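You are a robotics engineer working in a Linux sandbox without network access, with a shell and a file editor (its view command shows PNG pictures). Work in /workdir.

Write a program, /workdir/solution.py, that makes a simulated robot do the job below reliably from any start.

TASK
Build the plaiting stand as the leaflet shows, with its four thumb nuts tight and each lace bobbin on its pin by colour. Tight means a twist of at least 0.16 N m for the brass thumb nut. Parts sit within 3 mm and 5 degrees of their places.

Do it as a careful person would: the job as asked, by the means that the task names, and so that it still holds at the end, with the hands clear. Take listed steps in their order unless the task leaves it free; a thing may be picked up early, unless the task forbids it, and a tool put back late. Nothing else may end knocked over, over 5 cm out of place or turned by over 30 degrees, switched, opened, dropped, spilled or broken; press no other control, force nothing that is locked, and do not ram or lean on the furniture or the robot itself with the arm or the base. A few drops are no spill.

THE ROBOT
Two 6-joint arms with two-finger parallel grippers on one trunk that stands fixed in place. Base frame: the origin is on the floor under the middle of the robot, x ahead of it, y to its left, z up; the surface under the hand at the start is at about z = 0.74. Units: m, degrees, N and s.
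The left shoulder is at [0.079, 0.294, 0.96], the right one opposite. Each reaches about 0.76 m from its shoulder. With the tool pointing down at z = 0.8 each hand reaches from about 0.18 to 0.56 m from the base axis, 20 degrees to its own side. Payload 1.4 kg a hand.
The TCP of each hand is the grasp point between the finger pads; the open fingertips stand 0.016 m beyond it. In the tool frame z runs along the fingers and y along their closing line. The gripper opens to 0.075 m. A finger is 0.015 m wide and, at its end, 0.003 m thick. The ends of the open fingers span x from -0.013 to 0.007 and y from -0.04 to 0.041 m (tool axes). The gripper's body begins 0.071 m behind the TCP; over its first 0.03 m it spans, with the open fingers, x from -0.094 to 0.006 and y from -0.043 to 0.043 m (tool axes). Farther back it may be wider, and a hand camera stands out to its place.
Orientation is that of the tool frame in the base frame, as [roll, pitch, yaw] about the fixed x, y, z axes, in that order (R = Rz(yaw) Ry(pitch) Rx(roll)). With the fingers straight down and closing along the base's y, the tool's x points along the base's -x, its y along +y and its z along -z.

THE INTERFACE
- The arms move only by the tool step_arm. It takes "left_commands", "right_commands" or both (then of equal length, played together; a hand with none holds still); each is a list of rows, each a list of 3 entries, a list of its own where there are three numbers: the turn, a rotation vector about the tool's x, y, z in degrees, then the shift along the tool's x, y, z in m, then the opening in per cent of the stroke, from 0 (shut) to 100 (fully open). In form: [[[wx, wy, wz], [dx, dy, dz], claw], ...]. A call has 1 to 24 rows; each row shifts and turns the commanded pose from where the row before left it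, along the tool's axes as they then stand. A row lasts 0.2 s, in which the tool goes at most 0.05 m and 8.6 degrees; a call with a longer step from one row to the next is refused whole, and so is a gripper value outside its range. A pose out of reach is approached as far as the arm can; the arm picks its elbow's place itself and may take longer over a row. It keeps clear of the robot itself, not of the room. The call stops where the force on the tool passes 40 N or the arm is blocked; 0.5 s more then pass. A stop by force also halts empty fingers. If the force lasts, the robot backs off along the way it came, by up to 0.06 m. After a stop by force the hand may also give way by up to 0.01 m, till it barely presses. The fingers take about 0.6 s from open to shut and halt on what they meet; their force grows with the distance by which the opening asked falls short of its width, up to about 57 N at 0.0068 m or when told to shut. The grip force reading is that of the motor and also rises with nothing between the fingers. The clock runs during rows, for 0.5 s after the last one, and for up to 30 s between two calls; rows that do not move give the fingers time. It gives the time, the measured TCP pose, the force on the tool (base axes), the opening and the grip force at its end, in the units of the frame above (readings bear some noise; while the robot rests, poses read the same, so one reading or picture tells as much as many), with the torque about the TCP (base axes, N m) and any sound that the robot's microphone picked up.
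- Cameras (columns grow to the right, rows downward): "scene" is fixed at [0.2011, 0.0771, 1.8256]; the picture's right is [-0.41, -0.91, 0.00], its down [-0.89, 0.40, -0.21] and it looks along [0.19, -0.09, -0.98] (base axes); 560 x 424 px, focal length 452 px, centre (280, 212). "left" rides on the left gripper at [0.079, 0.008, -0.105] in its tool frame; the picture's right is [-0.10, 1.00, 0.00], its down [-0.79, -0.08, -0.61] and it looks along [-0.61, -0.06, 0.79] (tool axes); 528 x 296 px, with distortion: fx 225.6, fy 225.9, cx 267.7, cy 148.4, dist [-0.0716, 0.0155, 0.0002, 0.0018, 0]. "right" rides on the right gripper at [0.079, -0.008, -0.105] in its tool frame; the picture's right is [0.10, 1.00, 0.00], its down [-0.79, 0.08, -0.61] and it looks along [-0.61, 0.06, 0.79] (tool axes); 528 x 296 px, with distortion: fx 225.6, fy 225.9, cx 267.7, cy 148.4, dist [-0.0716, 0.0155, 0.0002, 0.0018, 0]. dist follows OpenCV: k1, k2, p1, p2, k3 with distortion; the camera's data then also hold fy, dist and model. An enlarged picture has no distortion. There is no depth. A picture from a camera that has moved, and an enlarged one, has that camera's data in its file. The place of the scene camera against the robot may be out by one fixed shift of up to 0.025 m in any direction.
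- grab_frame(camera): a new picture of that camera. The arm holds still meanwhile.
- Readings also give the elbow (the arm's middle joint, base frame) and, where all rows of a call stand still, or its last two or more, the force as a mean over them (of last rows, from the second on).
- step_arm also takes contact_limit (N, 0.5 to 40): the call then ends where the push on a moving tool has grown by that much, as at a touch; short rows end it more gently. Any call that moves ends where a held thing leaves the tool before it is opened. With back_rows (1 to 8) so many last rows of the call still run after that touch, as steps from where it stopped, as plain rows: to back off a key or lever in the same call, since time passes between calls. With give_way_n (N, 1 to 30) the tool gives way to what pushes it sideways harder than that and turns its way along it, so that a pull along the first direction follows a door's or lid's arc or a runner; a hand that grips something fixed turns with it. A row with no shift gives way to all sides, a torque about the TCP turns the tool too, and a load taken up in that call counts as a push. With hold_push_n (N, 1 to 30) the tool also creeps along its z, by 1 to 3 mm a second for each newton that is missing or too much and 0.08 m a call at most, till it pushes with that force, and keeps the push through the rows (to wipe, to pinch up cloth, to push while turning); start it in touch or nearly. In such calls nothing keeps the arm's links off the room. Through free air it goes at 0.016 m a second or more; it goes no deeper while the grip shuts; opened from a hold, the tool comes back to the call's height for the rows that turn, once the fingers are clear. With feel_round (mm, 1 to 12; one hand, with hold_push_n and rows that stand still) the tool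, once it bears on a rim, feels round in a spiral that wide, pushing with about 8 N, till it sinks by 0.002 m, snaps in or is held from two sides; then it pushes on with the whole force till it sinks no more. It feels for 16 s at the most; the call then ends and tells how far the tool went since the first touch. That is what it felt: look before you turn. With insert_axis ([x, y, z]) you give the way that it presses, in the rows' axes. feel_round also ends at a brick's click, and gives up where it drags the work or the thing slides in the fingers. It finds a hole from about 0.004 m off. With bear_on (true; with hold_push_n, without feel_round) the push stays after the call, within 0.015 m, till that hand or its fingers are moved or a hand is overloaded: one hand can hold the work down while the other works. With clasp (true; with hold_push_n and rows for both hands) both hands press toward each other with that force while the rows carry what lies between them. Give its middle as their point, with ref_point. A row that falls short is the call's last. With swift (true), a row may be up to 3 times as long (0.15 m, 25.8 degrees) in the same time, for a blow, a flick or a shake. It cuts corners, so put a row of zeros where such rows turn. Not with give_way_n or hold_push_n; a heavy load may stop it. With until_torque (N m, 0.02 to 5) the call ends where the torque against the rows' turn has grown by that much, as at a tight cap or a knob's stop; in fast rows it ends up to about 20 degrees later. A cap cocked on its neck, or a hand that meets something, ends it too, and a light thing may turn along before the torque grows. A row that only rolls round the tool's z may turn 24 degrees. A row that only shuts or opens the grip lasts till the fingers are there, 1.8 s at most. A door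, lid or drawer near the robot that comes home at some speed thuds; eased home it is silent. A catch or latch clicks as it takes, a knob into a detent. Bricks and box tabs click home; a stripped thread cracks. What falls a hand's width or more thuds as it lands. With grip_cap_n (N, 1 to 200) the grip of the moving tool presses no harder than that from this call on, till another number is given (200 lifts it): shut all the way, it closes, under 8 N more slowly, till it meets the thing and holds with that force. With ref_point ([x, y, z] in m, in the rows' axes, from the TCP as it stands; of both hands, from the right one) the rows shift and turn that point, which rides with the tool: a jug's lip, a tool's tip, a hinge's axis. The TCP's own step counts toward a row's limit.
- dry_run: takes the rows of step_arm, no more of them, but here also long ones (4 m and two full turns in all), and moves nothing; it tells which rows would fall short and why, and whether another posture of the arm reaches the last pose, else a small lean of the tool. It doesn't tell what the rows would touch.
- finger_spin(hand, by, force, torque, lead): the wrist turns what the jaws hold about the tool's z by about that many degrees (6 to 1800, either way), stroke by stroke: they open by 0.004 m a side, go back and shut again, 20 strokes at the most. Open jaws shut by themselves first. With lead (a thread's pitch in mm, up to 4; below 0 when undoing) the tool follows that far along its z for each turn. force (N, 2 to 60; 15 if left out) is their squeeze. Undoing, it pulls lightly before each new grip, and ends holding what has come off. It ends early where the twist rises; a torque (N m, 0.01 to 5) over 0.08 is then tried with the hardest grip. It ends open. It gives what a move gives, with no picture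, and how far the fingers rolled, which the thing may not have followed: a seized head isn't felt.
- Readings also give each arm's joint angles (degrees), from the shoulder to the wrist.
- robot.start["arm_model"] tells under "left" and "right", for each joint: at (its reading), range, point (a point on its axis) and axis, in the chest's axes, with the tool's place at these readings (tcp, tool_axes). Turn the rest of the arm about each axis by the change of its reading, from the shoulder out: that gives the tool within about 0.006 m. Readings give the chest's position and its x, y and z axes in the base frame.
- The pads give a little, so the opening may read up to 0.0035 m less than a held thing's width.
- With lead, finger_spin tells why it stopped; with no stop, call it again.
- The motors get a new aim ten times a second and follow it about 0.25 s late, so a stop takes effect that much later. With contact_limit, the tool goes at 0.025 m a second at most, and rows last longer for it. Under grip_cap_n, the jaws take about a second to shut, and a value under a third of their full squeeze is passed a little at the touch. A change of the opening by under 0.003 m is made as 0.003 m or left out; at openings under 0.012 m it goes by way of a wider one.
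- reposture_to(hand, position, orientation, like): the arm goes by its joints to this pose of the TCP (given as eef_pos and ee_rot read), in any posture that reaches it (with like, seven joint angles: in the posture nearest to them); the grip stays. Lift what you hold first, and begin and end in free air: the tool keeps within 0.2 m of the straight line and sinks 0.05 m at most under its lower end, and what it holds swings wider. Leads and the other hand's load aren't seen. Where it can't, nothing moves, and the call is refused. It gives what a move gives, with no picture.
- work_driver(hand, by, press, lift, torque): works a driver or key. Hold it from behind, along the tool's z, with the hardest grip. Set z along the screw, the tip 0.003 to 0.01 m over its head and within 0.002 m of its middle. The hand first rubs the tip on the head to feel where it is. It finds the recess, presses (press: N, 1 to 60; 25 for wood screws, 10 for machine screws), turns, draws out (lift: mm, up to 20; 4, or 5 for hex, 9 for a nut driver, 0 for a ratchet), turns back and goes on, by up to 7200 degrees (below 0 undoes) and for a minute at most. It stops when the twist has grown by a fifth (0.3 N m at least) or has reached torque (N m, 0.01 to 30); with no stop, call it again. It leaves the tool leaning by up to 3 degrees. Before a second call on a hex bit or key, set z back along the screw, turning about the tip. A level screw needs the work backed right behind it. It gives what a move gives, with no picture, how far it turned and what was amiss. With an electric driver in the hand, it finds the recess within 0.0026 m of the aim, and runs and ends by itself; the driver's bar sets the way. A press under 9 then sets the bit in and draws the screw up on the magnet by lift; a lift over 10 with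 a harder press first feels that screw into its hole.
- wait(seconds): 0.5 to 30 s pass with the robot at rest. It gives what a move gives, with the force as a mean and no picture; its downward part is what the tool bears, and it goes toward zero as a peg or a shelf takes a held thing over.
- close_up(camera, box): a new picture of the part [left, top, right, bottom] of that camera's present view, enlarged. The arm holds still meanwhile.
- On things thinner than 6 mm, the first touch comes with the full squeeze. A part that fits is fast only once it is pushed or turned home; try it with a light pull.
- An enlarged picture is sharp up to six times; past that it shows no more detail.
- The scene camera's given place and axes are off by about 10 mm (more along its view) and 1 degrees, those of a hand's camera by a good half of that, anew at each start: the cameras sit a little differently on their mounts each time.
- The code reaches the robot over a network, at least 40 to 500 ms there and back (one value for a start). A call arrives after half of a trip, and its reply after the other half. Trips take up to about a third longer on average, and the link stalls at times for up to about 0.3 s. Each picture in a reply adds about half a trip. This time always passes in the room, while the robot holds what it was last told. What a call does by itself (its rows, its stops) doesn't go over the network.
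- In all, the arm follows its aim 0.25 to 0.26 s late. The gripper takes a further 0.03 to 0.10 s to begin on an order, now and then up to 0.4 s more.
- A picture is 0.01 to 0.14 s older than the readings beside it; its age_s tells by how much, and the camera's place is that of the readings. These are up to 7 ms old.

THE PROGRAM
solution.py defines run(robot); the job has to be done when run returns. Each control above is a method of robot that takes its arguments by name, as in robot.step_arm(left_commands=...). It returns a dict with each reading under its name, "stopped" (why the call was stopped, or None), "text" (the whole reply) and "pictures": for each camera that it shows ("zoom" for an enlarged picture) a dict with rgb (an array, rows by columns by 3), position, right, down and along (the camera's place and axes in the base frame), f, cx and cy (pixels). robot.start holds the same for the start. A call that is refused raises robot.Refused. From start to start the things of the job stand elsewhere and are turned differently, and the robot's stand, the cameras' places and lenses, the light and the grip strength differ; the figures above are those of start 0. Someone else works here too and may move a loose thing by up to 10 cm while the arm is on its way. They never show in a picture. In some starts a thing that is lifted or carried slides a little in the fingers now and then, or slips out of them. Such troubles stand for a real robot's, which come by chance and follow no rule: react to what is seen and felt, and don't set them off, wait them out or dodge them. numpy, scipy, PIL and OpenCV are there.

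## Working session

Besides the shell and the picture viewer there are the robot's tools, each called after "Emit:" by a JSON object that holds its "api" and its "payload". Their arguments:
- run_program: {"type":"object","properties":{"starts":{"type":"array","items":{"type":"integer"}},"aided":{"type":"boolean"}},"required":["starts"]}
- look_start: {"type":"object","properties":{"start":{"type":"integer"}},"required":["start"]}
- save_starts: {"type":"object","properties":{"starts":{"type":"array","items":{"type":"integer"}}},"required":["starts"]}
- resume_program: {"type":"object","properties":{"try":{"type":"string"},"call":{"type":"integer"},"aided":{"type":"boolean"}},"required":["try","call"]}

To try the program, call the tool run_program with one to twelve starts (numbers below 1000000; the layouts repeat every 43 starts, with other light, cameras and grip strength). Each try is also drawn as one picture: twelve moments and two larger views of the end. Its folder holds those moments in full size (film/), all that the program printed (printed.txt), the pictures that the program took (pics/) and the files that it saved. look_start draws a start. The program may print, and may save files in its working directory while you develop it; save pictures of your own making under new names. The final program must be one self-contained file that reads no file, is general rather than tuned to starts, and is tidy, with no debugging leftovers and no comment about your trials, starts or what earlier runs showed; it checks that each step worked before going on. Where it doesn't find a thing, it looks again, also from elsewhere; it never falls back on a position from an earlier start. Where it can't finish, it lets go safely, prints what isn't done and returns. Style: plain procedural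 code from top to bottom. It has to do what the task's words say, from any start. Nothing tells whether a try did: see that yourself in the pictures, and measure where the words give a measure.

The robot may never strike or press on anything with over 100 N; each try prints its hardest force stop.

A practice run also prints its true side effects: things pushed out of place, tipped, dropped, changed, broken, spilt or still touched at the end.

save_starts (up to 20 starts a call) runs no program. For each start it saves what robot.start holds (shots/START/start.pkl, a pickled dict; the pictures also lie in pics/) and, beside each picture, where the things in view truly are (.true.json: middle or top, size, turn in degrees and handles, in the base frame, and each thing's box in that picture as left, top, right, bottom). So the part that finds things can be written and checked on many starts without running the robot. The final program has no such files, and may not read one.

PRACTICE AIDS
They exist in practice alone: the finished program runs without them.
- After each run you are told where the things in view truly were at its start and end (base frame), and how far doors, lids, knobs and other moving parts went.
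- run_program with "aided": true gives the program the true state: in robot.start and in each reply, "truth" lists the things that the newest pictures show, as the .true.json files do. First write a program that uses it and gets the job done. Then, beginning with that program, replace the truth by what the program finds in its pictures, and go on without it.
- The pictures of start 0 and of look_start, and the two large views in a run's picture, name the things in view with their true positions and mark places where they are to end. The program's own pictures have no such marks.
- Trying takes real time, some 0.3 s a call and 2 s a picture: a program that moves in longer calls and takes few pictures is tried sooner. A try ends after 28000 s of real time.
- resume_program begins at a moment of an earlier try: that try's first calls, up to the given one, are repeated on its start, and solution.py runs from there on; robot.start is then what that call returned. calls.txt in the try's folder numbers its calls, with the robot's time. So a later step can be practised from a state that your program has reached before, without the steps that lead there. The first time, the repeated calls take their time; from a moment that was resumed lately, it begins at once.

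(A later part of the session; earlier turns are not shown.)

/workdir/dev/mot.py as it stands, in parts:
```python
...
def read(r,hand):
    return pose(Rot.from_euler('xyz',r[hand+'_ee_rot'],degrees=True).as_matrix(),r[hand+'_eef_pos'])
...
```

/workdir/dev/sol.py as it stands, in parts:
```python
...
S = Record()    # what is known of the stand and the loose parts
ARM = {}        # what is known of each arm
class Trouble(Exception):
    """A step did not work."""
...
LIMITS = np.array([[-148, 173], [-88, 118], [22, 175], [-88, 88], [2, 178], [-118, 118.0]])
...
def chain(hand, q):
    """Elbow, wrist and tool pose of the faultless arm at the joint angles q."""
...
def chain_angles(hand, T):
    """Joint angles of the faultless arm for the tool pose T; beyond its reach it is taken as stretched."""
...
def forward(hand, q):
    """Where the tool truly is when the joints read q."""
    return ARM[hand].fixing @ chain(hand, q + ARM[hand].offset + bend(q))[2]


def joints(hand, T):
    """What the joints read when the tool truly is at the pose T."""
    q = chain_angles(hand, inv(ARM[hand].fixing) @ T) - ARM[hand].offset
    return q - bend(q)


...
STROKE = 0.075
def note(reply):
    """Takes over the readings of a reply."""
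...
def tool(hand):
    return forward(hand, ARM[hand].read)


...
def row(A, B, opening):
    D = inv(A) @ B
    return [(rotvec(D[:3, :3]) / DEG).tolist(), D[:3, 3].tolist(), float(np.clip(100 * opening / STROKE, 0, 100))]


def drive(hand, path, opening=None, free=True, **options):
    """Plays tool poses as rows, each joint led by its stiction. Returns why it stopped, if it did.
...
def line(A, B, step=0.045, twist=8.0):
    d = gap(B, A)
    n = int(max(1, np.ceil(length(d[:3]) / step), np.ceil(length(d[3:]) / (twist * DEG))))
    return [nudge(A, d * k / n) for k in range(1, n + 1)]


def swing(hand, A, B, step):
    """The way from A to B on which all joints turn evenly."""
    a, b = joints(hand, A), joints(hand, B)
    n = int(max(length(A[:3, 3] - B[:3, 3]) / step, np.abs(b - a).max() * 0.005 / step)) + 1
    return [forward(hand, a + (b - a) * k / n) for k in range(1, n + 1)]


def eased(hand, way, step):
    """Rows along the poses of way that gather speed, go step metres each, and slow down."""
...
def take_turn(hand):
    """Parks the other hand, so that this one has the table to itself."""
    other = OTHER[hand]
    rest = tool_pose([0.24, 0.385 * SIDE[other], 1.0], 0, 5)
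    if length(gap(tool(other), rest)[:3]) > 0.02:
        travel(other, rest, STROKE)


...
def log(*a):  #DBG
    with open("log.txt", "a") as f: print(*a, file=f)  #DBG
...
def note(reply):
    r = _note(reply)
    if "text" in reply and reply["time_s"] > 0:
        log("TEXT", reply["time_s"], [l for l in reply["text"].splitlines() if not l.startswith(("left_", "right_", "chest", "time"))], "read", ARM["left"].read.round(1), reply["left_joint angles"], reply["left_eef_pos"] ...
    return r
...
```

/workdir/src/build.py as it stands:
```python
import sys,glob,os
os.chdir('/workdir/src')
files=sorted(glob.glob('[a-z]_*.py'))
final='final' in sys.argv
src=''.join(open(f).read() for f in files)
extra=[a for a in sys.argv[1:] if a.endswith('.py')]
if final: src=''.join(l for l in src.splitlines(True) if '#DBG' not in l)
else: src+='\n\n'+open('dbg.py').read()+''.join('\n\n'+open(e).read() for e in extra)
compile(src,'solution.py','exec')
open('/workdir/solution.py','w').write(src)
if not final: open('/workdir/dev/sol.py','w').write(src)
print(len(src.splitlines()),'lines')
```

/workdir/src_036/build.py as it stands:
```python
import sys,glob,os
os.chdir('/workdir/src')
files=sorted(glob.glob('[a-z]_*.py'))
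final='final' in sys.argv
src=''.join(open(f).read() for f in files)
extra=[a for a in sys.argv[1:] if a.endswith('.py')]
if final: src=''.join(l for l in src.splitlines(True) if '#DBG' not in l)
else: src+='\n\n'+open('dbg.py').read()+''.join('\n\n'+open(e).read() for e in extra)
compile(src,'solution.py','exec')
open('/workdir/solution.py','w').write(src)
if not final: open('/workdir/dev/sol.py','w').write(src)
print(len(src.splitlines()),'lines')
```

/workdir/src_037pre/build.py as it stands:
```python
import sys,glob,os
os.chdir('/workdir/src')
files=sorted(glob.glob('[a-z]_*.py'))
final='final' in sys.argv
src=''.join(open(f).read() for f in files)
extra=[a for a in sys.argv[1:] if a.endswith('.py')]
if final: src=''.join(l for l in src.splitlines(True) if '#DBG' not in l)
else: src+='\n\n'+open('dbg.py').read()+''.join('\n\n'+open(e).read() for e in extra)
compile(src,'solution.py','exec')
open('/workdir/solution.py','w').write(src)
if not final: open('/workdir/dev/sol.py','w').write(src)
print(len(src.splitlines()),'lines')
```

Emit:
{"api": "run_program", "payload": {"starts": [44]}}

```text
start 44: the program ran to its end; ended at 18 s after 8 calls; force stops 0; side effects: none; picture: runs/038_start44/film.png
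truly, at the start (base frame, m): plaiting stand foot middle [0.503, 0.115, 0.784], turned -90.0 degrees; brass counterweight middle [0.373, -0.049, 0.76], turned -76.0 degrees; brass counterweight middle [0.307, 0.005, 0.76], turned -170.0 degrees; stand leg middle [0.589, -0.029, 0.823], turned -90.0 degrees; stand leg middle [0.589, -0.081, 0.823], turned -90.0 degrees; stand leg middle [0.589, -0.133, 0.823], turned -90.0 degrees; stand leg middle [0.589, -0.185, 0.823], turned -90.0 degrees; round stand top middle [0.527, 0.346, 0.784], turned -90.0 degrees; white lace guide middle [0.312, 0.176, 0.764], turned -102.0 degrees; red lace bobbin middle [0.447, -0.077, 0.771], turned -125.0 degrees; red lace bobbin middle [0.504, -0.134, 0.771], turned -90.0 degrees; black lace bobbin middle [0.486, 0.001, 0.771], turned -144.0 degrees; black lace bobbin middle [0.434, -0.191, 0.771], turned -90.0 degrees; teal lace bobbin middle [0.521, -0.281, 0.757], turned -168.0 degrees; teal lace bobbin middle [0.434, -0.02, 0.771], turned -90.0 degrees; orange lace bobbin middle [0.434, -0.134, 0.771], turned -90.0 degrees
truly, at the end (base frame, m): plaiting stand foot middle [0.503, 0.115, 0.784], turned -90.0 degrees; brass counterweight middle [0.373, -0.049, 0.76], turned -76.0 degrees; brass counterweight middle [0.307, 0.005, 0.76], turned -170.0 degrees; stand leg middle [0.589, -0.029, 0.823], turned -90.0 degrees; stand leg middle [0.589, -0.081, 0.823], turned -90.0 degrees; stand leg middle [0.589, -0.133, 0.823], turned -90.0 degrees; stand leg middle [0.589, -0.185, 0.823], turned -90.0 degrees; round stand top middle [0.527, 0.346, 0.784], turned -90.0 degrees; white lace guide middle [0.312, 0.176, 0.764], turned -102.0 degrees; red lace bobbin middle [0.447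, -0.077, 0.771], turned -125.0 degrees; red lace bobbin middle [0.504, -0.134, 0.771], turned -90.0 degrees; black lace bobbin middle [0.486, 0.001, 0.771], turned -144.0 degrees; black lace bobbin middle [0.434, -0.191, 0.771], turned -90.0 degrees; teal lace bobbin middle [0.521, -0.281, 0.757], turned -168.0 degrees; teal lace bobbin middle [0.434, -0.02, 0.771], turned -90.0 degrees; orange lace bobbin middle [0.434, -0.134, 0.771], turned -90.0 degrees
Stopped: the left hand did not get through
Not done: weight, weight, leg, leg, leg, leg, top, nut, nut, nut, nut, guide, teal bobbin, orange bobbin, orange bobbin, red bobbin, red bobbin, black bobbin, black bobbin, teal bobbin
While withdrawing: the left hand did not get through
```

```bash
cd /workdir/runs; cut -c1-700 038_start44/log.txt
```

```text
TRAVEL right [ 0.24  -0.385  1.   ] [-22.1 -10.8 109.4  77.1  88.1 -22. ] [ 0.2404 -0.3852  0.9989]
TEXT 2.0 ["right joints allow a turn about the tool's z of: [150.0, -100.0]"] read [28.9 12.2 90.7 77.  89.3 28.7] [28.9, 12.2, 0.0, 90.6, 77.0, 89.3, 28.8] [0.3028, 0.1396, 0.9819]
TRAVEL left [0.4112 0.1079 0.9673] [28.7 29.6 69.1 71.1 89.9 -0.6] [0.4116 0.1077 0.9672]
TEXT 4.4 ["left joints allow a turn about the tool's z of: [120.0, -120.0]"] read [28.4 29.1 69.7 70.9 89.8 -0.6] [28.5, 29.2, 0.0, 69.6, 71.0, 89.9, -0.5] [0.4112, 0.1095, 0.9682]
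search_foot 0.9486072387284099
TRAVEL left [0.4691 0.1389 0.948 ] [ 22.9  34.7  65.6  64.8  87.9 -16. ] [0.4704 0.1328 0.9492]
TEXT 7.7 ["left joints allow a turn about the tool's z of: [100.0, -140.0]"] read [ 23.2  34.4  65.7  65.   88.1 -15.7] [23.2, 34.4, 0.0, 65.6, 65.1, 88.1, -15.7] [0.4689, 0.1317, 0.9508]
view_foot left 0.88 [ 1.3  5.   0.1 -0.1 -0.8  0.2]
   [001_foot t=7.7]
fingers left 0.85 [-9.7 -1.6  5.6]
   [002_fingers t=7.7]
TRAVEL left [0.4949 0.0884 0.9369] [21.7 51.7 39.6 83.1 90.  69.2] [0.4922 0.0833 0.9373]
TEXT 13.1 ["left joints allow a turn about the tool's z of: [10.0, -40.0]"] read [21.9 52.4 39.1 78.4 89.8 68.8] [21.9, 52.5, 0.0, 39.0, 78.5, 89.8, 68.9] [0.5103, 0.0738, 0.9354]
TRAVEL left [0.24  0.385 1.   ] [-24.9 -14.6 112.2  73.   88.4 -29. ] [0.2395 0.4014 0.999 ]
TEXT 17.5 ["left joints allow a turn about the tool's z of: [90.0, -160.0]"] read [-24.7 -12.9 105.8  80.5  90.8 -29. ] [-24.6, -12.9, 0.0, 105.8, 80.5, 90.8, -29.0] [0.2302, 0.404, 1.022]
END cpu 2 rss ['VmHWM:\t  132980 kB\n']
```

```bash
cd /workdir/src; cat > exp/d11.py <<'E'
def calibrate():
    h = "left"; arm = ARM[h]
    log(S.robot.start["arm_model"][h]["range"])
    take_turn(h)
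    def go(q):
        q = np.array(q, float); path = eased(h, [tool(h)] + swing(h, tool(h), forward(h, q), 0.01), 0.04)
        rows = []; before = chain(h, arm.aim)[2]
        for T in path + [forward(h, q)]:
            for X in line(before, chain(h, joints(h, T))[2], 0.048, 8.3): rows.append(row(before, X, STROKE)); before = X
        d = S.robot.dry_run(left_commands=rows[:24])["text"]
        drive(h, path + [forward(h, q)], free=False)
        log(q, "read", S.reply["left_joint angles"], S.reply["left_force"], S.reply["left_moment"], d[:300].replace("\n", " / "))
    for q6 in (0, 69, -69):
        for q4 in (70, 78, 83, 87): go([15, 30, 60, q4, 90, q6])
    for q4 in (70, 78, 83, 87): go([22, 45, 39, q4, 90, 69])
    go([15, 30, 60, 60, 90, 0])
    raise Trouble("enough")
E
python3 build.py exp/d11.py
```

```text
1976 lines
```

Emit:
{"api": "run_program", "payload": {"starts": [44]}}

```text
start 44: the program ran to its end; ended at 51 s after 36 calls; force stops 0; side effects: none; picture: runs/039_start44/film.png
truly, at the start (base frame, m): plaiting stand foot middle [0.503, 0.115, 0.784], turned -90.0 degrees; brass counterweight middle [0.373, -0.049, 0.76], turned -76.0 degrees; brass counterweight middle [0.307, 0.005, 0.76], turned -170.0 degrees; stand leg middle [0.589, -0.029, 0.823], turned -90.0 degrees; stand leg middle [0.589, -0.081, 0.823], turned -90.0 degrees; stand leg middle [0.589, -0.133, 0.823], turned -90.0 degrees; stand leg middle [0.589, -0.185, 0.823], turned -90.0 degrees; round stand top middle [0.527, 0.346, 0.784], turned -90.0 degrees; white lace guide middle [0.312, 0.176, 0.764], turned -102.0 degrees; red lace bobbin middle [0.447, -0.077, 0.771], turned -125.0 degrees; red lace bobbin middle [0.504, -0.134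, 0.771], turned -90.0 degrees; black lace bobbin middle [0.486, 0.001, 0.771], turned -144.0 degrees; black lace bobbin middle [0.434, -0.191, 0.771], turned -90.0 degrees; teal lace bobbin middle [0.521, -0.281, 0.757], turned -168.0 degrees; teal lace bobbin middle [0.434, -0.02, 0.771], turned -90.0 degrees; orange lace bobbin middle [0.434, -0.134, 0.771], turned -90.0 degrees
truly, at the end (base frame, m): plaiting stand foot middle [0.503, 0.115, 0.784], turned -90.0 degrees; brass counterweight middle [0.373, -0.049, 0.76], turned -76.0 degrees; brass counterweight middle [0.307, 0.005, 0.76], turned -170.0 degrees; stand leg middle [0.589, -0.029, 0.823], turned -90.0 degrees; stand leg middle [0.589, -0.081, 0.823], turned -90.0 degrees; stand leg middle [0.589, -0.133, 0.823], turned -90.0 degrees; stand leg middle [0.589, -0.185, 0.823], turned -90.0 degrees; round stand top middle [0.527, 0.346, 0.784], turned -90.0 degrees; white lace guide middle [0.312, 0.176, 0.764], turned -102.0 degrees; red lace bobbin middle [0.447, -0.077, 0.771], turned -125.0 degrees; red lace bobbin middle [0.504, -0.134, 0.771], turned -90.0 degrees; black lace bobbin middle [0.486, 0.001, 0.771], turned -144.0 degrees; black lace bobbin middle [0.434, -0.191, 0.771], turned -90.0 degrees; teal lace bobbin middle [0.521, -0.281, 0.757], turned -168.0 degrees; teal lace bobbin middle [0.434, -0.02, 0.771], turned -90.0 degrees; orange lace bobbin middle [0.434, -0.134, 0.771], turned -90.0 degrees
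Stopped: enough
Not done: weight, weight, leg, leg, leg, leg, top, nut, nut, nut, nut, guide, teal bobbin, orange bobbin, orange bobbin, red bobbin, red bobbin, black bobbin, black bobbin, teal bobbin
```

```bash
cd /workdir/runs; cut -c1-330 039_start44/log.txt
```

```text
[[-148.0, 173.0], [-88.0, 118.0], [0.0, 0.0], [2.0, 175.0], [-88.0, 88.0], [2.0, 178.0], [-118.0, 118.0]]
[15. 30. 60. 70. 90.  0.] read [15.2, 29.7, 0.0, 59.9, 70.1, 90.2, 0.5] [0.3, 0.0, 0.2] [0.02, 0.02, 0.03] every row is in reach
[15. 30. 60. 78. 90.  0.] read [15.2, 29.9, 0.0, 59.8, 78.1, 89.9, 0.1] [-0.6, -0.3, -0.7] [-0.02, -0.03, 0.01] every row is in reach
[15. 30. 60. 83. 90.  0.] read [15.1, 30.0, 0.0, 60.0, 82.4, 89.8, 0.1] [-2.5, 0.7, -2.9] [0.0, -0.08, 0.01] every row is in reach
[15. 30. 60. 87. 90.  0.] read [15.1, 30.0, 0.0, 60.2, 82.8, 89.8, 0.0] [-0.7, 0.1, -1.3] [-0.07, -0.21, 0.01] every row is in reach
[15. 30. 60. 70. 90. 69.] read [15.0, 29.9, 0.0, 60.2, 70.2, 90.1, 68.7] [-1.0, 0.2, -1.3] [0.01, -0.01, 0.0] every row is in reach
[15. 30. 60. 78. 90. 69.] read [15.0, 30.0, 0.0, 60.4, 77.5, 89.9, 69.0] [2.0, 0.2, 1.2] [-0.02, -0.02, 0.02] every row is in reach
[15. 30. 60. 83. 90. 69.] read [15.1, 30.0, 0.0, 60.3, 82.3, 89.9, 69.1] [1.5, -0.2, 1.0] [-0.02, -0.01, -0.04] every row is in reach
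[15. 30. 60. 87. 90. 69.] read [15.0, 30.0, 0.0, 60.3, 82.8, 89.8, 69.1] [3.1, -0.7, 0.5] [-0.05, -0.15, 0.02] every row is in reach
[ 15.  30.  60.  70.  90. -69.] read [15.0, 30.0, 0.0, 60.2, 69.8, 90.1, -68.7] [-0.1, -0.6, -0.1] [-0.01, 0.02, 0.01] every row is in reach
[ 15.  30.  60.  78.  90. -69.] read [15.0, 29.9, 0.0, 60.2, 78.0, 89.9, -68.9] [-1.1, 0.5, -0.4] [0.03, 0.03, 0.03] every row is in reach
[ 15.  30.  60.  83.  90. -69.] read [15.1, 30.0, 0.0, 60.4, 82.3, 89.8, -68.8] [0.3, 0.6, 0.8] [-0.02, 0.0, 0.0] every row is in reach
[ 15.  30.  60.  87.  90. -69.] read [15.1, 29.9, 0.0, 60.0, 82.8, 89.8, -68.7] [0.3, 0.2, 0.0] [-0.07, -0.16, -0.02] every row is in reach
[22. 45. 39. 70. 90. 69.] read [21.8, 44.4, 0.0, 39.6, 69.8, 90.1, 68.9] [1.3, -0.4, 0.3] [0.04, 0.03, 0.0] every row is in reach
[22. 45. 39. 78. 90. 69.] read [21.9, 44.8, 0.0, 39.1, 77.8, 89.9, 69.1] [0.6, -1.1, 0.2] [-0.01, 0.01, -0.01] every row is in reach
[22. 45. 39. 83. 90. 69.] read [21.9, 45.1, 0.0, 39.1, 79.3, 89.9, 69.1] [0.4, -0.1, -0.2] [-0.07, -0.16, 0.01] every row is in reach
[22. 45. 39. 87. 90. 69.] read [21.9, 44.9, 0.0, 38.7, 79.4, 89.8, 69.2] [-2.2, 0.8, -2.8] [-0.17, -0.36, 0.01] every row is in reach
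[15. 30. 60. 60. 90.  0.] read [15.1, 30.3, 0.0, 60.6, 59.8, 90.3, 0.4] [-2.3, 0.1, -2.5] [0.02, -0.04, -0.01] every row is in reach
END cpu 1 rss ['VmHWM:\t  101192 kB\n']
```

```bash
cd /workdir/src; cat > exp/d12.py <<'E'
LIMITS[3, 1] = 78
def survey():
    LIMITS[3, 1] = 88
    h = "left"; arm = ARM[h]
    for q in ([15.1, 30.0, 60.2, 82.8, 89.8, 0.0], [21.9, 44.9, 38.7, 79.4, 89.8, 69.2], [21.9, 52.5, 39.0, 78.5, 89.8, 68.9]):
        log(q, chain_angles(h, forward(h, np.array(q))).round(1))
    take_turn(h)
    def go(q, extra=None):
        q = np.array(q, float); path = eased(h, [tool(h)] + swing(h, tool(h), forward(h, q), 0.01), 0.04)
        drive(h, path + [forward(h, q)], free=False)
        log(q, "read", arm.read.round(1), "true", chain_angles(h, tool(h)).round(1), S.reply["left_moment"])
    for q in ([15, 10, 90, 87, 90, 0], [15, 30, 60, 87, 90, 0], [15, 45, 39, 87, 90, 0], [15, 30, 39, 87, 90, 0], [15, 45, 26, 87, 90, 0], [-15, 30, 60, 87, 90, 0], [15, 45, 45, 40, 90, 0]): go(q)
    def raw(rows):
        r = note(S.robot.step_arm(left_commands=rows))
        log([l for l in r["text"].splitlines() if not l.startswith(("left_", "right_", "chest", "time"))], r["stopped"], r["left_eef_pos"], r["left_joint angles"])
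    raw([[[0, 0, 0], [0, 0, 0], 100]])
    raw([[[0, 0, 0], [-0.02, 0, 0.0], 100]] * 5)
    raw([[[0, 0, 0], [0.02, 0, 0.0], 100]] * 5)
    raise Trouble("enough")
E
python3 build.py exp/d12.py
```

```text
1978 lines
```

Emit:
{"api": "run_program", "payload": {"starts": [44]}}

```text
start 44: the program ran to its end; ended at 98 s after 50 calls; force stops 0; side effects: none; picture: runs/040_start44/film.png
truly, at the start (base frame, m): plaiting stand foot middle [0.503, 0.115, 0.784], turned -90.0 degrees; brass counterweight middle [0.373, -0.049, 0.76], turned -76.0 degrees; brass counterweight middle [0.307, 0.005, 0.76], turned -170.0 degrees; stand leg middle [0.589, -0.029, 0.823], turned -90.0 degrees; stand leg middle [0.589, -0.081, 0.823], turned -90.0 degrees; stand leg middle [0.589, -0.133, 0.823], turned -90.0 degrees; stand leg middle [0.589, -0.185, 0.823], turned -90.0 degrees; round stand top middle [0.527, 0.346, 0.784], turned -90.0 degrees; white lace guide middle [0.312, 0.176, 0.764], turned -102.0 degrees; red lace bobbin middle [0.447, -0.077, 0.771], turned -125.0 degrees; red lace bobbin middle [0.504, -0.134, 0.771], turned -90.0 degrees; black lace bobbin middle [0.486, 0.001, 0.771], turned -144.0 degrees; black lace bobbin middle [0.434, -0.191, 0.771], turned -90.0 degrees; teal lace bobbin middle [0.521, -0.281, 0.757], turned -168.0 degrees; teal lace bobbin middle [0.434, -0.02, 0.771], turned -90.0 degrees; orange lace bobbin middle [0.434, -0.134, 0.771], turned -90.0 degrees
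truly, at the end (base frame, m): plaiting stand foot middle [0.503, 0.115, 0.784], turned -90.0 degrees; brass counterweight middle [0.373, -0.049, 0.76], turned -76.0 degrees; brass counterweight middle [0.307, 0.005, 0.76], turned -170.0 degrees; stand leg middle [0.589, -0.029, 0.823], turned -90.0 degrees; stand leg middle [0.589, -0.081, 0.823], turned -90.0 degrees; stand leg middle [0.589, -0.133, 0.823], turned -90.0 degrees; stand leg middle [0.589, -0.185, 0.823], turned -90.0 degrees; round stand top middle [0.527, 0.346, 0.784], turned -90.0 degrees; white lace guide middle [0.312, 0.176, 0.764], turned -102.0 degrees; red lace bobbin middle [0.447, -0.077, 0.771], turned -125.0 degrees; red lace bobbin middle [0.504, -0.134, 0.771], turned -90.0 degrees; black lace bobbin middle [0.486, 0.001, 0.771], turned -144.0 degrees; black lace bobbin middle [0.434, -0.191, 0.771], turned -90.0 degrees; teal lace bobbin middle [0.521, -0.281, 0.757], turned -168.0 degrees; teal lace bobbin middle [0.434, -0.02, 0.771], turned -90.0 degrees; orange lace bobbin middle [0.434, -0.134, 0.771], turned -90.0 degrees
Stopped: enough
Not done: weight, weight, leg, leg, leg, leg, top, nut, nut, nut, nut, guide, teal bobbin, orange bobbin, orange bobbin, red bobbin, red bobbin, black bobbin, black bobbin, teal bobbin
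While withdrawing: the left hand did not get through
```

```bash
cd /workdir/runs; grep -v "^   \[\|^view_foot\|^fingers" 040_start44/log.txt | cut -c1-400
```

```text
search_foot 0.9433805957771457
left rms [0.46 1.15 0.86 0.17 0.24 0.08]
right rms [0.82 0.85 0.82 0.1  0.08 0.11]
label [np.float32(58.65625), np.float32(61.2959), np.float32(72.46289), np.float32(246.59375)]
foot [0.5042 0.1138 0.7847] 0.3180099065637002
left [-0.31 -0.04  0.54  5.44 -0.82  3.59] [ 7.54  0.18 -8.1   0.03  0.21 -0.15] [array([-0.1,  0. ,  0.3]), array([-0.1,  0.1,  0.2]), array([-0.1,  0.1,  0.1])]
right [ 0.42 -0.08  0.11  1.56  2.42 -1.71] [ 4.5  -4.97  8.09 -0.2   0.22  0.14] [array([ 0. , -0.1, -0. ]), array([-0. , -0.1, -0.1]), array([ 0. , -0.1, -0.1])]
[15.1, 30.0, 60.2, 82.8, 89.8, 0.0] [14.  36.  51.6 91.  89.2  2.9]
[21.9, 44.9, 38.7, 79.4, 89.8, 69.2] [20.6 58.7 13.8 96.4 89.1 71.8]
[21.9, 52.5, 39.0, 78.5, 89.8, 68.9] [20.6 66.2 13.8 95.8 89.2 71.6]
[15. 10. 90. 87. 90.  0.] read [14.7  9.6 90.3 85.  89.4 -0.1] true [13.5 13.8 86.  90.4 89.   2.6] [-0.01, -0.08, 0.02]
[15. 30. 60. 87. 90.  0.] read [14.8 29.7 60.2 82.8 90.  -0.3] true [13.8 35.6 51.7 91.  89.4  2.6] [-0.07, -0.2, -0.04]
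[15. 45. 39. 87. 90.  0.] read [14.8 44.8 39.3 78.8 90.  -0.3] true [13.9 58.9 13.8 96.  89.3  2.6] [-0.11, -0.41, -0.02]
[15. 30. 39. 87. 90.  0.] read [14.9 31.2 38.  81.3 90.1 -0.2] true [13.9 43.9 16.  96.5 89.3  2.7] [-0.07, -0.27, 0.03]
[15. 45. 26. 87. 90.  0.] read [14.9 44.2 26.4 74.1 89.9 -0.1] true [14.  52.2 13.8 84.8 89.1  2.9] [-0.16, -0.62, 0.01]
[-15.  30.  60.  87.  90.   0.] read [-14.9  30.4  59.5  82.3  89.7  -0.2] true [-14.5  36.4  50.6  90.7  88.9   4.1] [0.05, -0.19, 0.0]
[15. 45. 45. 40. 90.  0.] read [14.8 44.4 45.1 40.  90.2  0.1] true [13.9 55.3 26.  54.3 89.1  3.1] [-0.01, 0.0, 0.01]
["left joints allow a turn about the tool's z of: [120.0, -120.0]"] None [0.6467, 0.145, 1.0239] [14.9, 44.4, 0.0, 45.1, 39.9, 90.2, 0.1]
['left hand out of reach, approached as far as the arm can: row 2 (row 2: the arm is stretched; short by 0.02 m and 0.0 degrees)', "left joints allow a turn about the tool's z of: [120.0, -120.0]"] None [0.662, 0.141, 1.0435] [14.8, 56.7, 0.0, 18.2, 53.5, 90.2, 0.1]
["left joints allow a turn about the tool's z of: [120.0, -120.0]"] None [0.5962, 0.1583, 0.9462] [14.9, 31.2, 0.0, 83.2, 17.3, 90.3, 0.2]
END cpu 13 rss ['VmHWM:\t  172232 kB\n']
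```

```bash
cd /workdir/dev; cat t21.py; echo ----; cat t22.py; cat shapefit.py | head -30; grep -h "^left \[\|^right \[" ../runs/037_*/log.txt | cut -c1-48 | paste - -; grep -h " rms " ../runs/037_*/log.txt | paste - -
```

```text
from shapefit import *
import glob,time
np.set_printoptions(precision=1,suppress=True,linewidth=220)
def recal(k):
    rows=pickle.load(open(f'/workdir/dev/sag/036_start{k}.pkl','rb'))
    keep,arms=pickle.load(open(glob.glob(f'/workdir/runs/036_start{k}/ck/*_survey.pkl')[0],'rb'))
    vars(S).update(keep); ARM.update(arms); old=S.foot.copy()
    for h,a in ARM.items():
        a.fixing=np.eye(4); a.views=[]
        for r in rows:
            if r['hand']==h and r['tag']=='foot':
                X=inv(r['eye'])@r['T0']; X=X@pose(rz(90*round((heading(old[:3,0])-heading(r['T0'][:3,0]))/90))); a.views.append((r['read'],X,None))
    t=time.time(); adjust(); return rows,time.time()-t
if __name__=='__main__':
  allE={}
  for k in (0,2,4,6,7,11,13,19):
    rows,dt=recal(k); f=[r for r in rows if r['tag']=='foot'][0]['true']
    bias=S.foot[:3,3]-f[1]; print(k,'bias',bias/MM,'dt',round(dt,2))
    for r in rows:
        if r['true'] is None or r['n']<21: continue
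        T=forward(r['hand'],r['read'])@ARM[r['hand']].mount@inv(r['eye'])@r['T']
        allE.setdefault((r['tag'].split('_')[0],r['kind']=='leg'),[]).append(np.r_[(T[:3,3]-r['true'][1]-bias),r['T'][:3,3]-r['true'][1]-(pickle.load(open(glob.glob(f'/workdir/runs/036_start{k}/ck/*_survey.pkl')[0],'rb'))[0]['foot'][:3,3]-f[1])]/MM)
  for key,E in allE.items(): E=np.array(E); print(key,len(E),'new/old rms',np.sqrt((E**2).mean(0)),'mean',E.mean(0),'max',np.abs(E).max(0))
----
from t21 import *
import os,re
def repic(f):
    d=pickle.load(open(f,'rb')); pics=loadpics(f); out=[]
    for pic in pics:
        old=pic.eye; pic.eye=forward(pic.hand,pic.read)@ARM[pic.hand].mount; i=list(SIDE).index(pic.hand)
        pic.hands=[(pic.hands[i][0],forward(pic.hand,pic.read))]
    M=pic.eye@inv(old)
    return pics,[(s,M@T) for s,T in d['items']],[(s,M@T) for s,T in d['others']]
if __name__=='__main__':
  for k in (0,2,4,6,7,11,13,19):
    rows,dt=recal(k); f=[r for r in rows if r['tag']=='foot'][0]['true']; bias=S.foot[:3,3]-f[1]
    for r in rows:
        if r['tag']!='inspect_leg': continue
        pics,items,others=repic(f'/workdir/runs/036_start{k}/dbg/{r["n"]:03d}_inspect_leg.pkl'); sh,T=items[0]; pic=pics[-1]
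        T=pose(rz(heading(T[:3,0])),on_ray(pic,T[:3,3],.823))
        A,sa=locate(sh,T,[pic],[10,10,0.7,.3,.3,5],0.008,others)
        R=rz(-SIDE[r['hand']]*r['read'][0])
        print(k,r['n'],round(sa,2),(A[:3,3]-r['true'][1]-bias)@R/MM,'yaw',round((heading(A[:3,0])-r['true'][2]+45)%90-45,1),'tilt',round(180-r['read'][1:4].sum()))
import sys,pickle; sys.path.insert(0,'/workdir/dev')
from sol import *
def loadpics(*files):
    out=[]
    for f in files:
        for p in pickle.load(open(f,'rb'))['pics']:
            r=Record(**p); r.img=r.img.astype(np.float32); r.fields={}; out.append(r)
    return out
def shapefit(fn,par,fixed,pics,T,reaches=(8,6,4,3,3,2,2,2),reach0=0.012,pd=(2,2,2,0.25,0.25,0.25),sym=True):
    """per picture pose; shared params"""
    par=dict(par); names=[k for k in par if k not in fixed]
    Ts=[locate(fn(**par),T,[p],[10,10,10,.5,.5,.01 if sym else 5],reach0)[0] for p in pics]
    for reach in reaches:
        n=len(names); N=n+6*len(pics); H=np.zeros((N,N)); b=np.zeros(N); ssq=[]
        mean=nudge(T,np.mean([gap(t,T) for t in Ts],0))
        for i,(pic,t) in enumerate(zip(pics,Ts)):
            eye=act(inv(t),pic.eye[:3,3]); step=3*length(eye)/pic.f
            sh=fn(**par); P,D,W=outline(sh,eye,step); X=act(t,P); uv=pixels(pic,X)
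            ok=inside(pic,uv)&~hidden(sh,eye,P,-0.15*MM)&unhidden(pic,X,pic.hands)
            tt=pixels(pic,X+1e-4*D@t[:3,:3].T)-uv; nn=np.column_stack([-tt[:,1],tt[:,0]]); nn/=np.linalg.norm(nn,axis=1)[:,None]+1e-9
            J=np.zeros((len(P),N))
            for j,k in enumerate(names):
                P2=outline(fn(**{**par,k:par[k]+1e-5}),eye,step)[0]
                if len(P2)==len(P): J[:,j]=((pixels(pic,act(t,P2))-uv)*nn).sum(1)/1e-5
            for j in range(6):
                d=np.zeros(6); d[j]=1e-6; J[:,n+6*i+j]=((pixels(pic,act(nudge(t,d),P))-uv)*nn).sum(1)/1e-6*(MM if j<3 else DEG)
            off,clear=find_edges(pic,uv[ok],nn[ok],reach); J=J[ok]
            w=W[ok]*clear/(1+(off/max(reach/2,1))**2)**2/max(reach/2,1)**2
            H+=J.T@(J*w[:,None]); b+=J.T@(w*off); ssq.append(round(float((W[ok]*clear*np.exp(-.5*off**2)).sum()/W[ok].sum()),2))
            s=slice(n+6*i,n+6*i+6); tr=np.array(pd,float)**-2; H[s,s]+=np.diag(tr)
left [-0.85  0.12 -0.06  0.27 -3.3   2.3 ] [ 0.5	right [ 0.2  -0.26 -0.24 -3.57  1.03 -0.75] [ 2.
left [0.   0.05 0.44 1.57 0.24 1.76] [ 3.29  5.3	right [-0.21  0.02  0.23  1.57 -0.19  0.97] [-3.
left [-0.3  -0.04  0.1  -0.33 -1.94  1.59] [ 0.9	right [ 0.42 -0.49  0.23 -3.11  2.03  0.35] [-3.
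left [ 0.13 -0.17  0.11 -1.85  0.5   1.68] [-1.6	right [-0.16 -0.21 -0.09 -3.24 -1.88 -4.41] [-0.
left [-0.21 -0.08  0.36  0.24  0.69 -1.24] [-3.7	right [-0.32 -0.15  0.22  3.42 -0.78  4.94] [ 0.
left [ 0.09 -0.01  0.1   0.87 -0.01  1.94] [ 6.4	right [ 0.12 -0.16  0.35 -0.04  0.43 -0.72] [10.
left [-0.26  0.02  0.26  1.49 -0.61  1.  ] [-0.1	right [-0.03  0.3  -0.17  3.29 -0.66 -2.15] [-4.
left [ 0.24 -0.07  0.49  0.75  0.66  0.08] [ 6.4	right [ 0.23 -0.09  0.22  1.36  0.4  -2.3 ] [ 3.
left [-0.12 -0.01  0.18 -0.61 -0.95  1.51] [-1.7	right [ 0.34 -0.3   0.24 -1.3   1.17 -0.25] [-3.
left [-0.05  0.    0.44  1.73  0.63 -3.14] [ 5.9	right [ 0.06  0.1   0.15  2.37 -0.29 -0.73] [-4.
left rms [0.42 0.69 0.52 0.13 0.11 0.12]	right rms [1.11 0.69 0.95 0.1  0.08 0.08]
left rms [0.52 0.74 0.25 0.19 0.07 0.11]	right rms [0.59 0.64 0.16 0.07 0.15 0.07]
left rms [0.41 0.55 0.25 0.09 0.1  0.13]	right rms [0.4  0.66 0.8  0.17 0.11 0.08]
left rms [0.59 0.57 0.51 0.1  0.09 0.11]	right rms [0.81 0.83 0.47 0.1  0.05 0.13]
left rms [0.47 0.56 0.42 0.08 0.11 0.11]	right rms [0.77 0.6  0.33 0.07 0.15 0.09]
left rms [0.48 0.7  0.43 0.16 0.11 0.15]	right rms [1.07 0.77 0.73 0.18 0.12 0.11]
left rms [0.31 0.62 0.41 0.13 0.09 0.06]	right rms [1.05 0.62 0.46 0.08 0.07 0.07]
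left rms [0.45 0.63 0.3  0.17 0.09 0.11]	right rms [0.49 0.46 0.4  0.07 0.13 0.1 ]
left rms [0.46 0.77 0.39 0.15 0.13 0.13]	right rms [0.35 0.55 0.55 0.12 0.11 0.06]
left rms [0.45 0.64 0.38 0.09 0.12 0.12]	right rms [0.92 0.95 0.64 0.07 0.07 0.11]
```

```bash
cd /workdir/src; wc -l *.py; cat a_base.py
```

```text
  284 a_base.py
  271 b_vision.py
   12 build.py
  123 c_shapes.py
  139 d_world.py
   50 dbg.py
  136 e_calib.py
  227 f_find.py
  162 g_grip.py
  325 h_place.py
   89 i_nuts.py
  149 j_job.py
 1967 total
"""Builds the plaiting stand: weights, legs, top, thumb nuts, lace guide and bobbins.

Every part is found by fitting its outline to the hand cameras' pictures. The arms are first
calibrated on the stand's foot. One hand works at a time, while the other is parked.
Poses are 4 x 4 matrices in the base frame; shapes are written in millimetres.
"""
import functools
import itertools
from types import SimpleNamespace as Record

import cv2
import numpy as np
from scipy.optimize import least_squares, linear_sum_assignment
from scipy.spatial import ConvexHull
from scipy.spatial.transform import Rotation

MM = 0.001
DEG = np.pi / 180
UP = np.array([0.0, 0.0, 1.0])
DOWN = np.diag([-1.0, 1.0, -1.0])
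SIDE = {"left": 1.0, "right": -1.0}
OTHER = {"left": "right", "right": "left"}

S = Record()    # what is known of the stand and the loose parts
ARM = {}        # what is known of each arm


class Trouble(Exception):
    """A step did not work."""


# ---------------------------------------------------------------- poses

def pose(R=np.eye(3), p=(0, 0, 0)):
    T = np.eye(4)
    T[:3, :3], T[:3, 3] = R, p
    return T


def shift(x=0.0, y=0.0, z=0.0):
    return pose(p=(x, y, z))


def rx(a):
    c, s = np.cos(a * DEG), np.sin(a * DEG)
    return np.array([[1, 0, 0], [0, c, -s], [0, s, c]])


def ry(a):
    c, s = np.cos(a * DEG), np.sin(a * DEG)
    return np.array([[c, 0, s], [0, 1, 0], [-s, 0, c]])


def rz(a):
    c, s = np.cos(a * DEG), np.sin(a * DEG)
    return np.array([[c, -s, 0], [s, c, 0], [0, 0, 1]])


def turn(w):
    return cv2.Rodrigues(np.array(w, float))[0]


def rotvec(R):
    return Rotation.from_matrix(R).as_rotvec()


def inv(T):
    return pose(T[:3, :3].T, -T[:3, :3].T @ T[:3, 3])


def act(T, P):
    return np.asarray(P, float) @ T[:3, :3].T + T[:3, 3]


def nudge(T, d):
    """T shifted by d[:3] and turned by d[3:] about its own origin, in base axes."""
    return pose(turn(d[3:]) @ T[:3, :3], T[:3, 3] + d[:3])


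def gap(A, B):
    """The nudge that takes B to A."""
    return np.r_[A[:3, 3] - B[:3, 3], rotvec(A[:3, :3] @ B[:3, :3].T)]


def length(v):
    return float(np.linalg.norm(v))


def heading(v):
    return np.arctan2(v[1], v[0]) / DEG


def lean(T):
    return np.arccos(np.clip(T[2, 2], -1, 1)) / DEG


def is_lying(T):
    return bool(lean(T) > 50)


def tool_pose(p, yaw=0.0, tilt=0.0):
    """Fingers down, then tilted to point away along the heading yaw."""
    return pose(rz(yaw) @ ry(-tilt) @ DOWN, p)


# ---------------------------------------------------------------- kinematics

LIMITS = np.array([[-148, 173], [-88, 118], [22, 175], [-88, 88], [2, 178], [-118, 118.0]])
UPPER_ARM, FOREARM, WRIST, HAND = 0.264, np.array([0.245, 0, 0.06]), 0.074, np.array([0.044, 0, 0.1663])


def chain(hand, q):
    """Elbow, wrist and tool pose of the faultless arm at the joint angles q."""
    s = SIDE[hand]
    R = rz(-s * q[0])
    shoulder = ARM[hand].base + 0.02 * R[:, 0]
    R = R @ ry(q[1])
    elbow = shoulder + UPPER_ARM * R[:, 2]
    R = R @ ry(q[2] - 90)
    wrist = elbow + R @ FOREARM
    R = R @ ry(q[3] - 90)
    p = wrist - WRIST * R[:, 2]
    R = R @ rx(s * (q[4] - 90)) @ rz(s * q[5]) @ DOWN
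    return elbow, wrist, pose(R, p + R @ HAND)


def chain_angles(hand, T):
    """Joint angles of the faultless arm for the tool pose T; beyond its reach it is taken as stretched."""
    s = SIDE[hand]
    w = T[:3, 3] - T[:3, :3] @ HAND - ARM[hand].base
    swing = heading(w)
    M = rz(-swing) @ T[:3, :3] @ DOWN
    pitch = np.arctan2(M[0, 2], M[2, 2]) / DEG
    roll = -np.arcsin(np.clip(M[1, 2], -1, 1)) / DEG
    spin = heading((ry(pitch) @ rx(roll)).T @ M[:, 0])
    r = np.hypot(w[0], w[1]) - 0.02 + WRIST * np.sin(pitch * DEG)
    z = w[2] + WRIST * np.cos(pitch * DEG)
    a, b, d = UPPER_ARM, length(FOREARM), max(np.hypot(r, z), 0.02)
    q2 = (np.arctan2(r, z) - np.arccos(np.clip((a * a + d * d - b * b) / (2 * a * d), -1, 1))) / DEG
    q3 = 180 - np.arccos(np.clip((a * a + b * b - d * d) / (2 * a * b), -1, 1)) / DEG + heading(FOREARM[[0, 2]])
    return np.array([-s * swing, q2, q3, pitch - q2 - q3 + 180, 90 + s * roll, s * spin])


def bend(q):
    """Degrees by which the arm's own weight bends its joints."""
    return np.array([0, 0.52 * np.sin(q[1] * DEG) - 0.26, 0, 0.62 * np.sin((q[1] + q[2] + q[3]) * DEG), 0, 0])


def forward(hand, q):
    """Where the tool truly is when the joints read q."""
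    return ARM[hand].fixing @ chain(hand, q + ARM[hand].offset + bend(q))[2]


def joints(hand, T):
    """What the joints read when the tool truly is at the pose T."""
    q = chain_angles(hand, inv(ARM[hand].fixing) @ T) - ARM[hand].offset
    return q - bend(q)


def room(hand, T):
    """Degrees left to the nearest joint limit at the tool pose T; below zero out of reach."""
    q = joints(hand, T)
    return min((q - LIMITS[:, 0]).min(), (LIMITS[:, 1] - q).min())


def bearing(hand, p):
    return heading(np.asarray(p)[:2] - ARM[hand].base[:2])


# ---------------------------------------------------------------- moving the arms

STICTION = np.array([0.15, 0.5, 0.3, 0.2, 0.15, 0.2])   # degrees by which each joint trails its aim
STROKE = 0.075


def note(reply):
    """Takes over the readings of a reply."""
    S.reply = reply
    for hand, arm in ARM.items():
        R = Rotation.from_euler("xyz", reply[hand + "_ee_rot"], degrees=True).as_matrix()
        arm.read = chain_angles(hand, pose(R, reply[hand + "_eef_pos"]))
        arm.gap = reply[hand + "_finger_gap"]
    return reply


def tool(hand):
    return forward(hand, ARM[hand].read)


def camera(hand):
    return tool(hand) @ ARM[hand].mount


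def holds(hand):
    """Whether the fingers still stand as far apart as when they took their part."""
    return ARM[hand].gap > ARM[hand].held - 5 * MM


def row(A, B, opening):
    D = inv(A) @ B
    return [(rotvec(D[:3, :3]) / DEG).tolist(), D[:3, 3].tolist(), float(np.clip(100 * opening / STROKE, 0, 100))]


def drive(hand, path, opening=None, free=True, **options):
    """Plays tool poses as rows, each joint led by its stiction. Returns why it stopped, if it did.

    A move through free air also tells how far the arm rests from its aim."""
    arm, rows = ARM[hand], []
    if opening not in (None, arm.opening):
        arm.opening, rows = opening, [row(np.eye(4), np.eye(4), opening)]
    last, aims, way = arm.read, [], np.zeros(6)
    for T in path:
        q = joints(hand, T)
        step = q - last
        if np.abs(step).max() > 1e-6:
            way = np.clip(step / (0.1 * np.abs(step).max() + 0.02), -1, 1)
        aims.append(q + STICTION * way)
        last = q
    before = chain(hand, arm.aim)[2]
    for q in aims:
        for T in line(before, chain(hand, q)[2], 0.048, 8.3):
            rows.append(row(before, T, arm.opening))
            before = T
    for first in range(0, len(rows), 24):
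        stopped = note(S.robot.step_arm(**{hand + "_commands": rows[first:first + 24]}, **options))["stopped"]
        if stopped:
            log("   stop:", hand, stopped)  #DBG
            arm.aim = arm.read.copy()
        if arm.part and not holds(hand):
            raise Trouble(f"the {arm.part.kind.name} has left the fingers")
        if stopped:
            return stopped
    arm.aim = aims[-1]
    if free:
        aim = arm.aim + 0.3 * np.abs(way) * (arm.read + STICTION * way - arm.aim)
        arm.aim = np.clip(aim, arm.read - STICTION - 0.6, arm.read + STICTION + 0.6)
    return None


def line(A, B, step=0.045, twist=8.0):
    d = gap(B, A)
    n = int(max(1, np.ceil(length(d[:3]) / step), np.ceil(length(d[3:]) / (twist * DEG))))
    return [nudge(A, d * k / n) for k in range(1, n + 1)]


def swing(hand, A, B, step):
    """The way from A to B on which all joints turn evenly."""
    a, b = joints(hand, A), joints(hand, B)
    n = int(max(length(A[:3, 3] - B[:3, 3]) / step, np.abs(b - a).max() * 0.005 / step)) + 1
    return [forward(hand, a + (b - a) * k / n) for k in range(1, n + 1)]


def eased(hand, way, step):
    """Rows along the poses of way that gather speed, go step metres each, and slow down."""
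    Q = np.array([joints(hand, T) for T in way])
    moved = np.linalg.norm(np.diff([T[:3, 3] for T in way], axis=0), axis=1)
    done = np.r_[0, np.cumsum(np.maximum(moved, np.abs(np.diff(Q, axis=0)).max(1) * 0.006) + 1e-9)]
    n = int(done[-1] / step) + (3 if done[-1] > step / 2 else 1)
    speed = np.minimum(np.minimum(np.arange(1, n + 1) / 2, np.arange(n, 0, -1) / 3), 1)
    return [forward(hand, [np.interp(d, done, q) for q in Q.T]) for d in done[-1] * np.cumsum(speed) / speed.sum()]


def glide(hand, goal, step=0.01, opening=None, **options):
    """A straight move of the tool."""
    start = tool(hand)
    return drive(hand, eased(hand, [start] + line(start, goal, 0.005, 2), step), opening, **options)


def stand_still(hand, rows=1, opening=None, **options):
    arm = ARM[hand]
    if opening is not None:
        arm.opening = opening
    still = [row(np.eye(4), np.eye(4), arm.opening)] * rows
    return note(S.robot.step_arm(**{hand + "_commands": still}, **options))


def settle(hand, goal, across, upright=2.0 * MM, tries=5):
    """Repeats a small move until the tool is near enough to goal. Returns how far it is off sideways."""
    for attempt in range(tries + 1):
        miss = gap(tool(hand), goal)
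        if attempt == tries or length(miss[:2]) < across and abs(miss[2]) < upright and length(miss[3:]) < 1.2 * DEG:
            return length(miss[:2])
        log("      settle", (miss / np.repeat([MM, DEG], 3)).round(1))  #DBG
        drive(hand, [goal])
```

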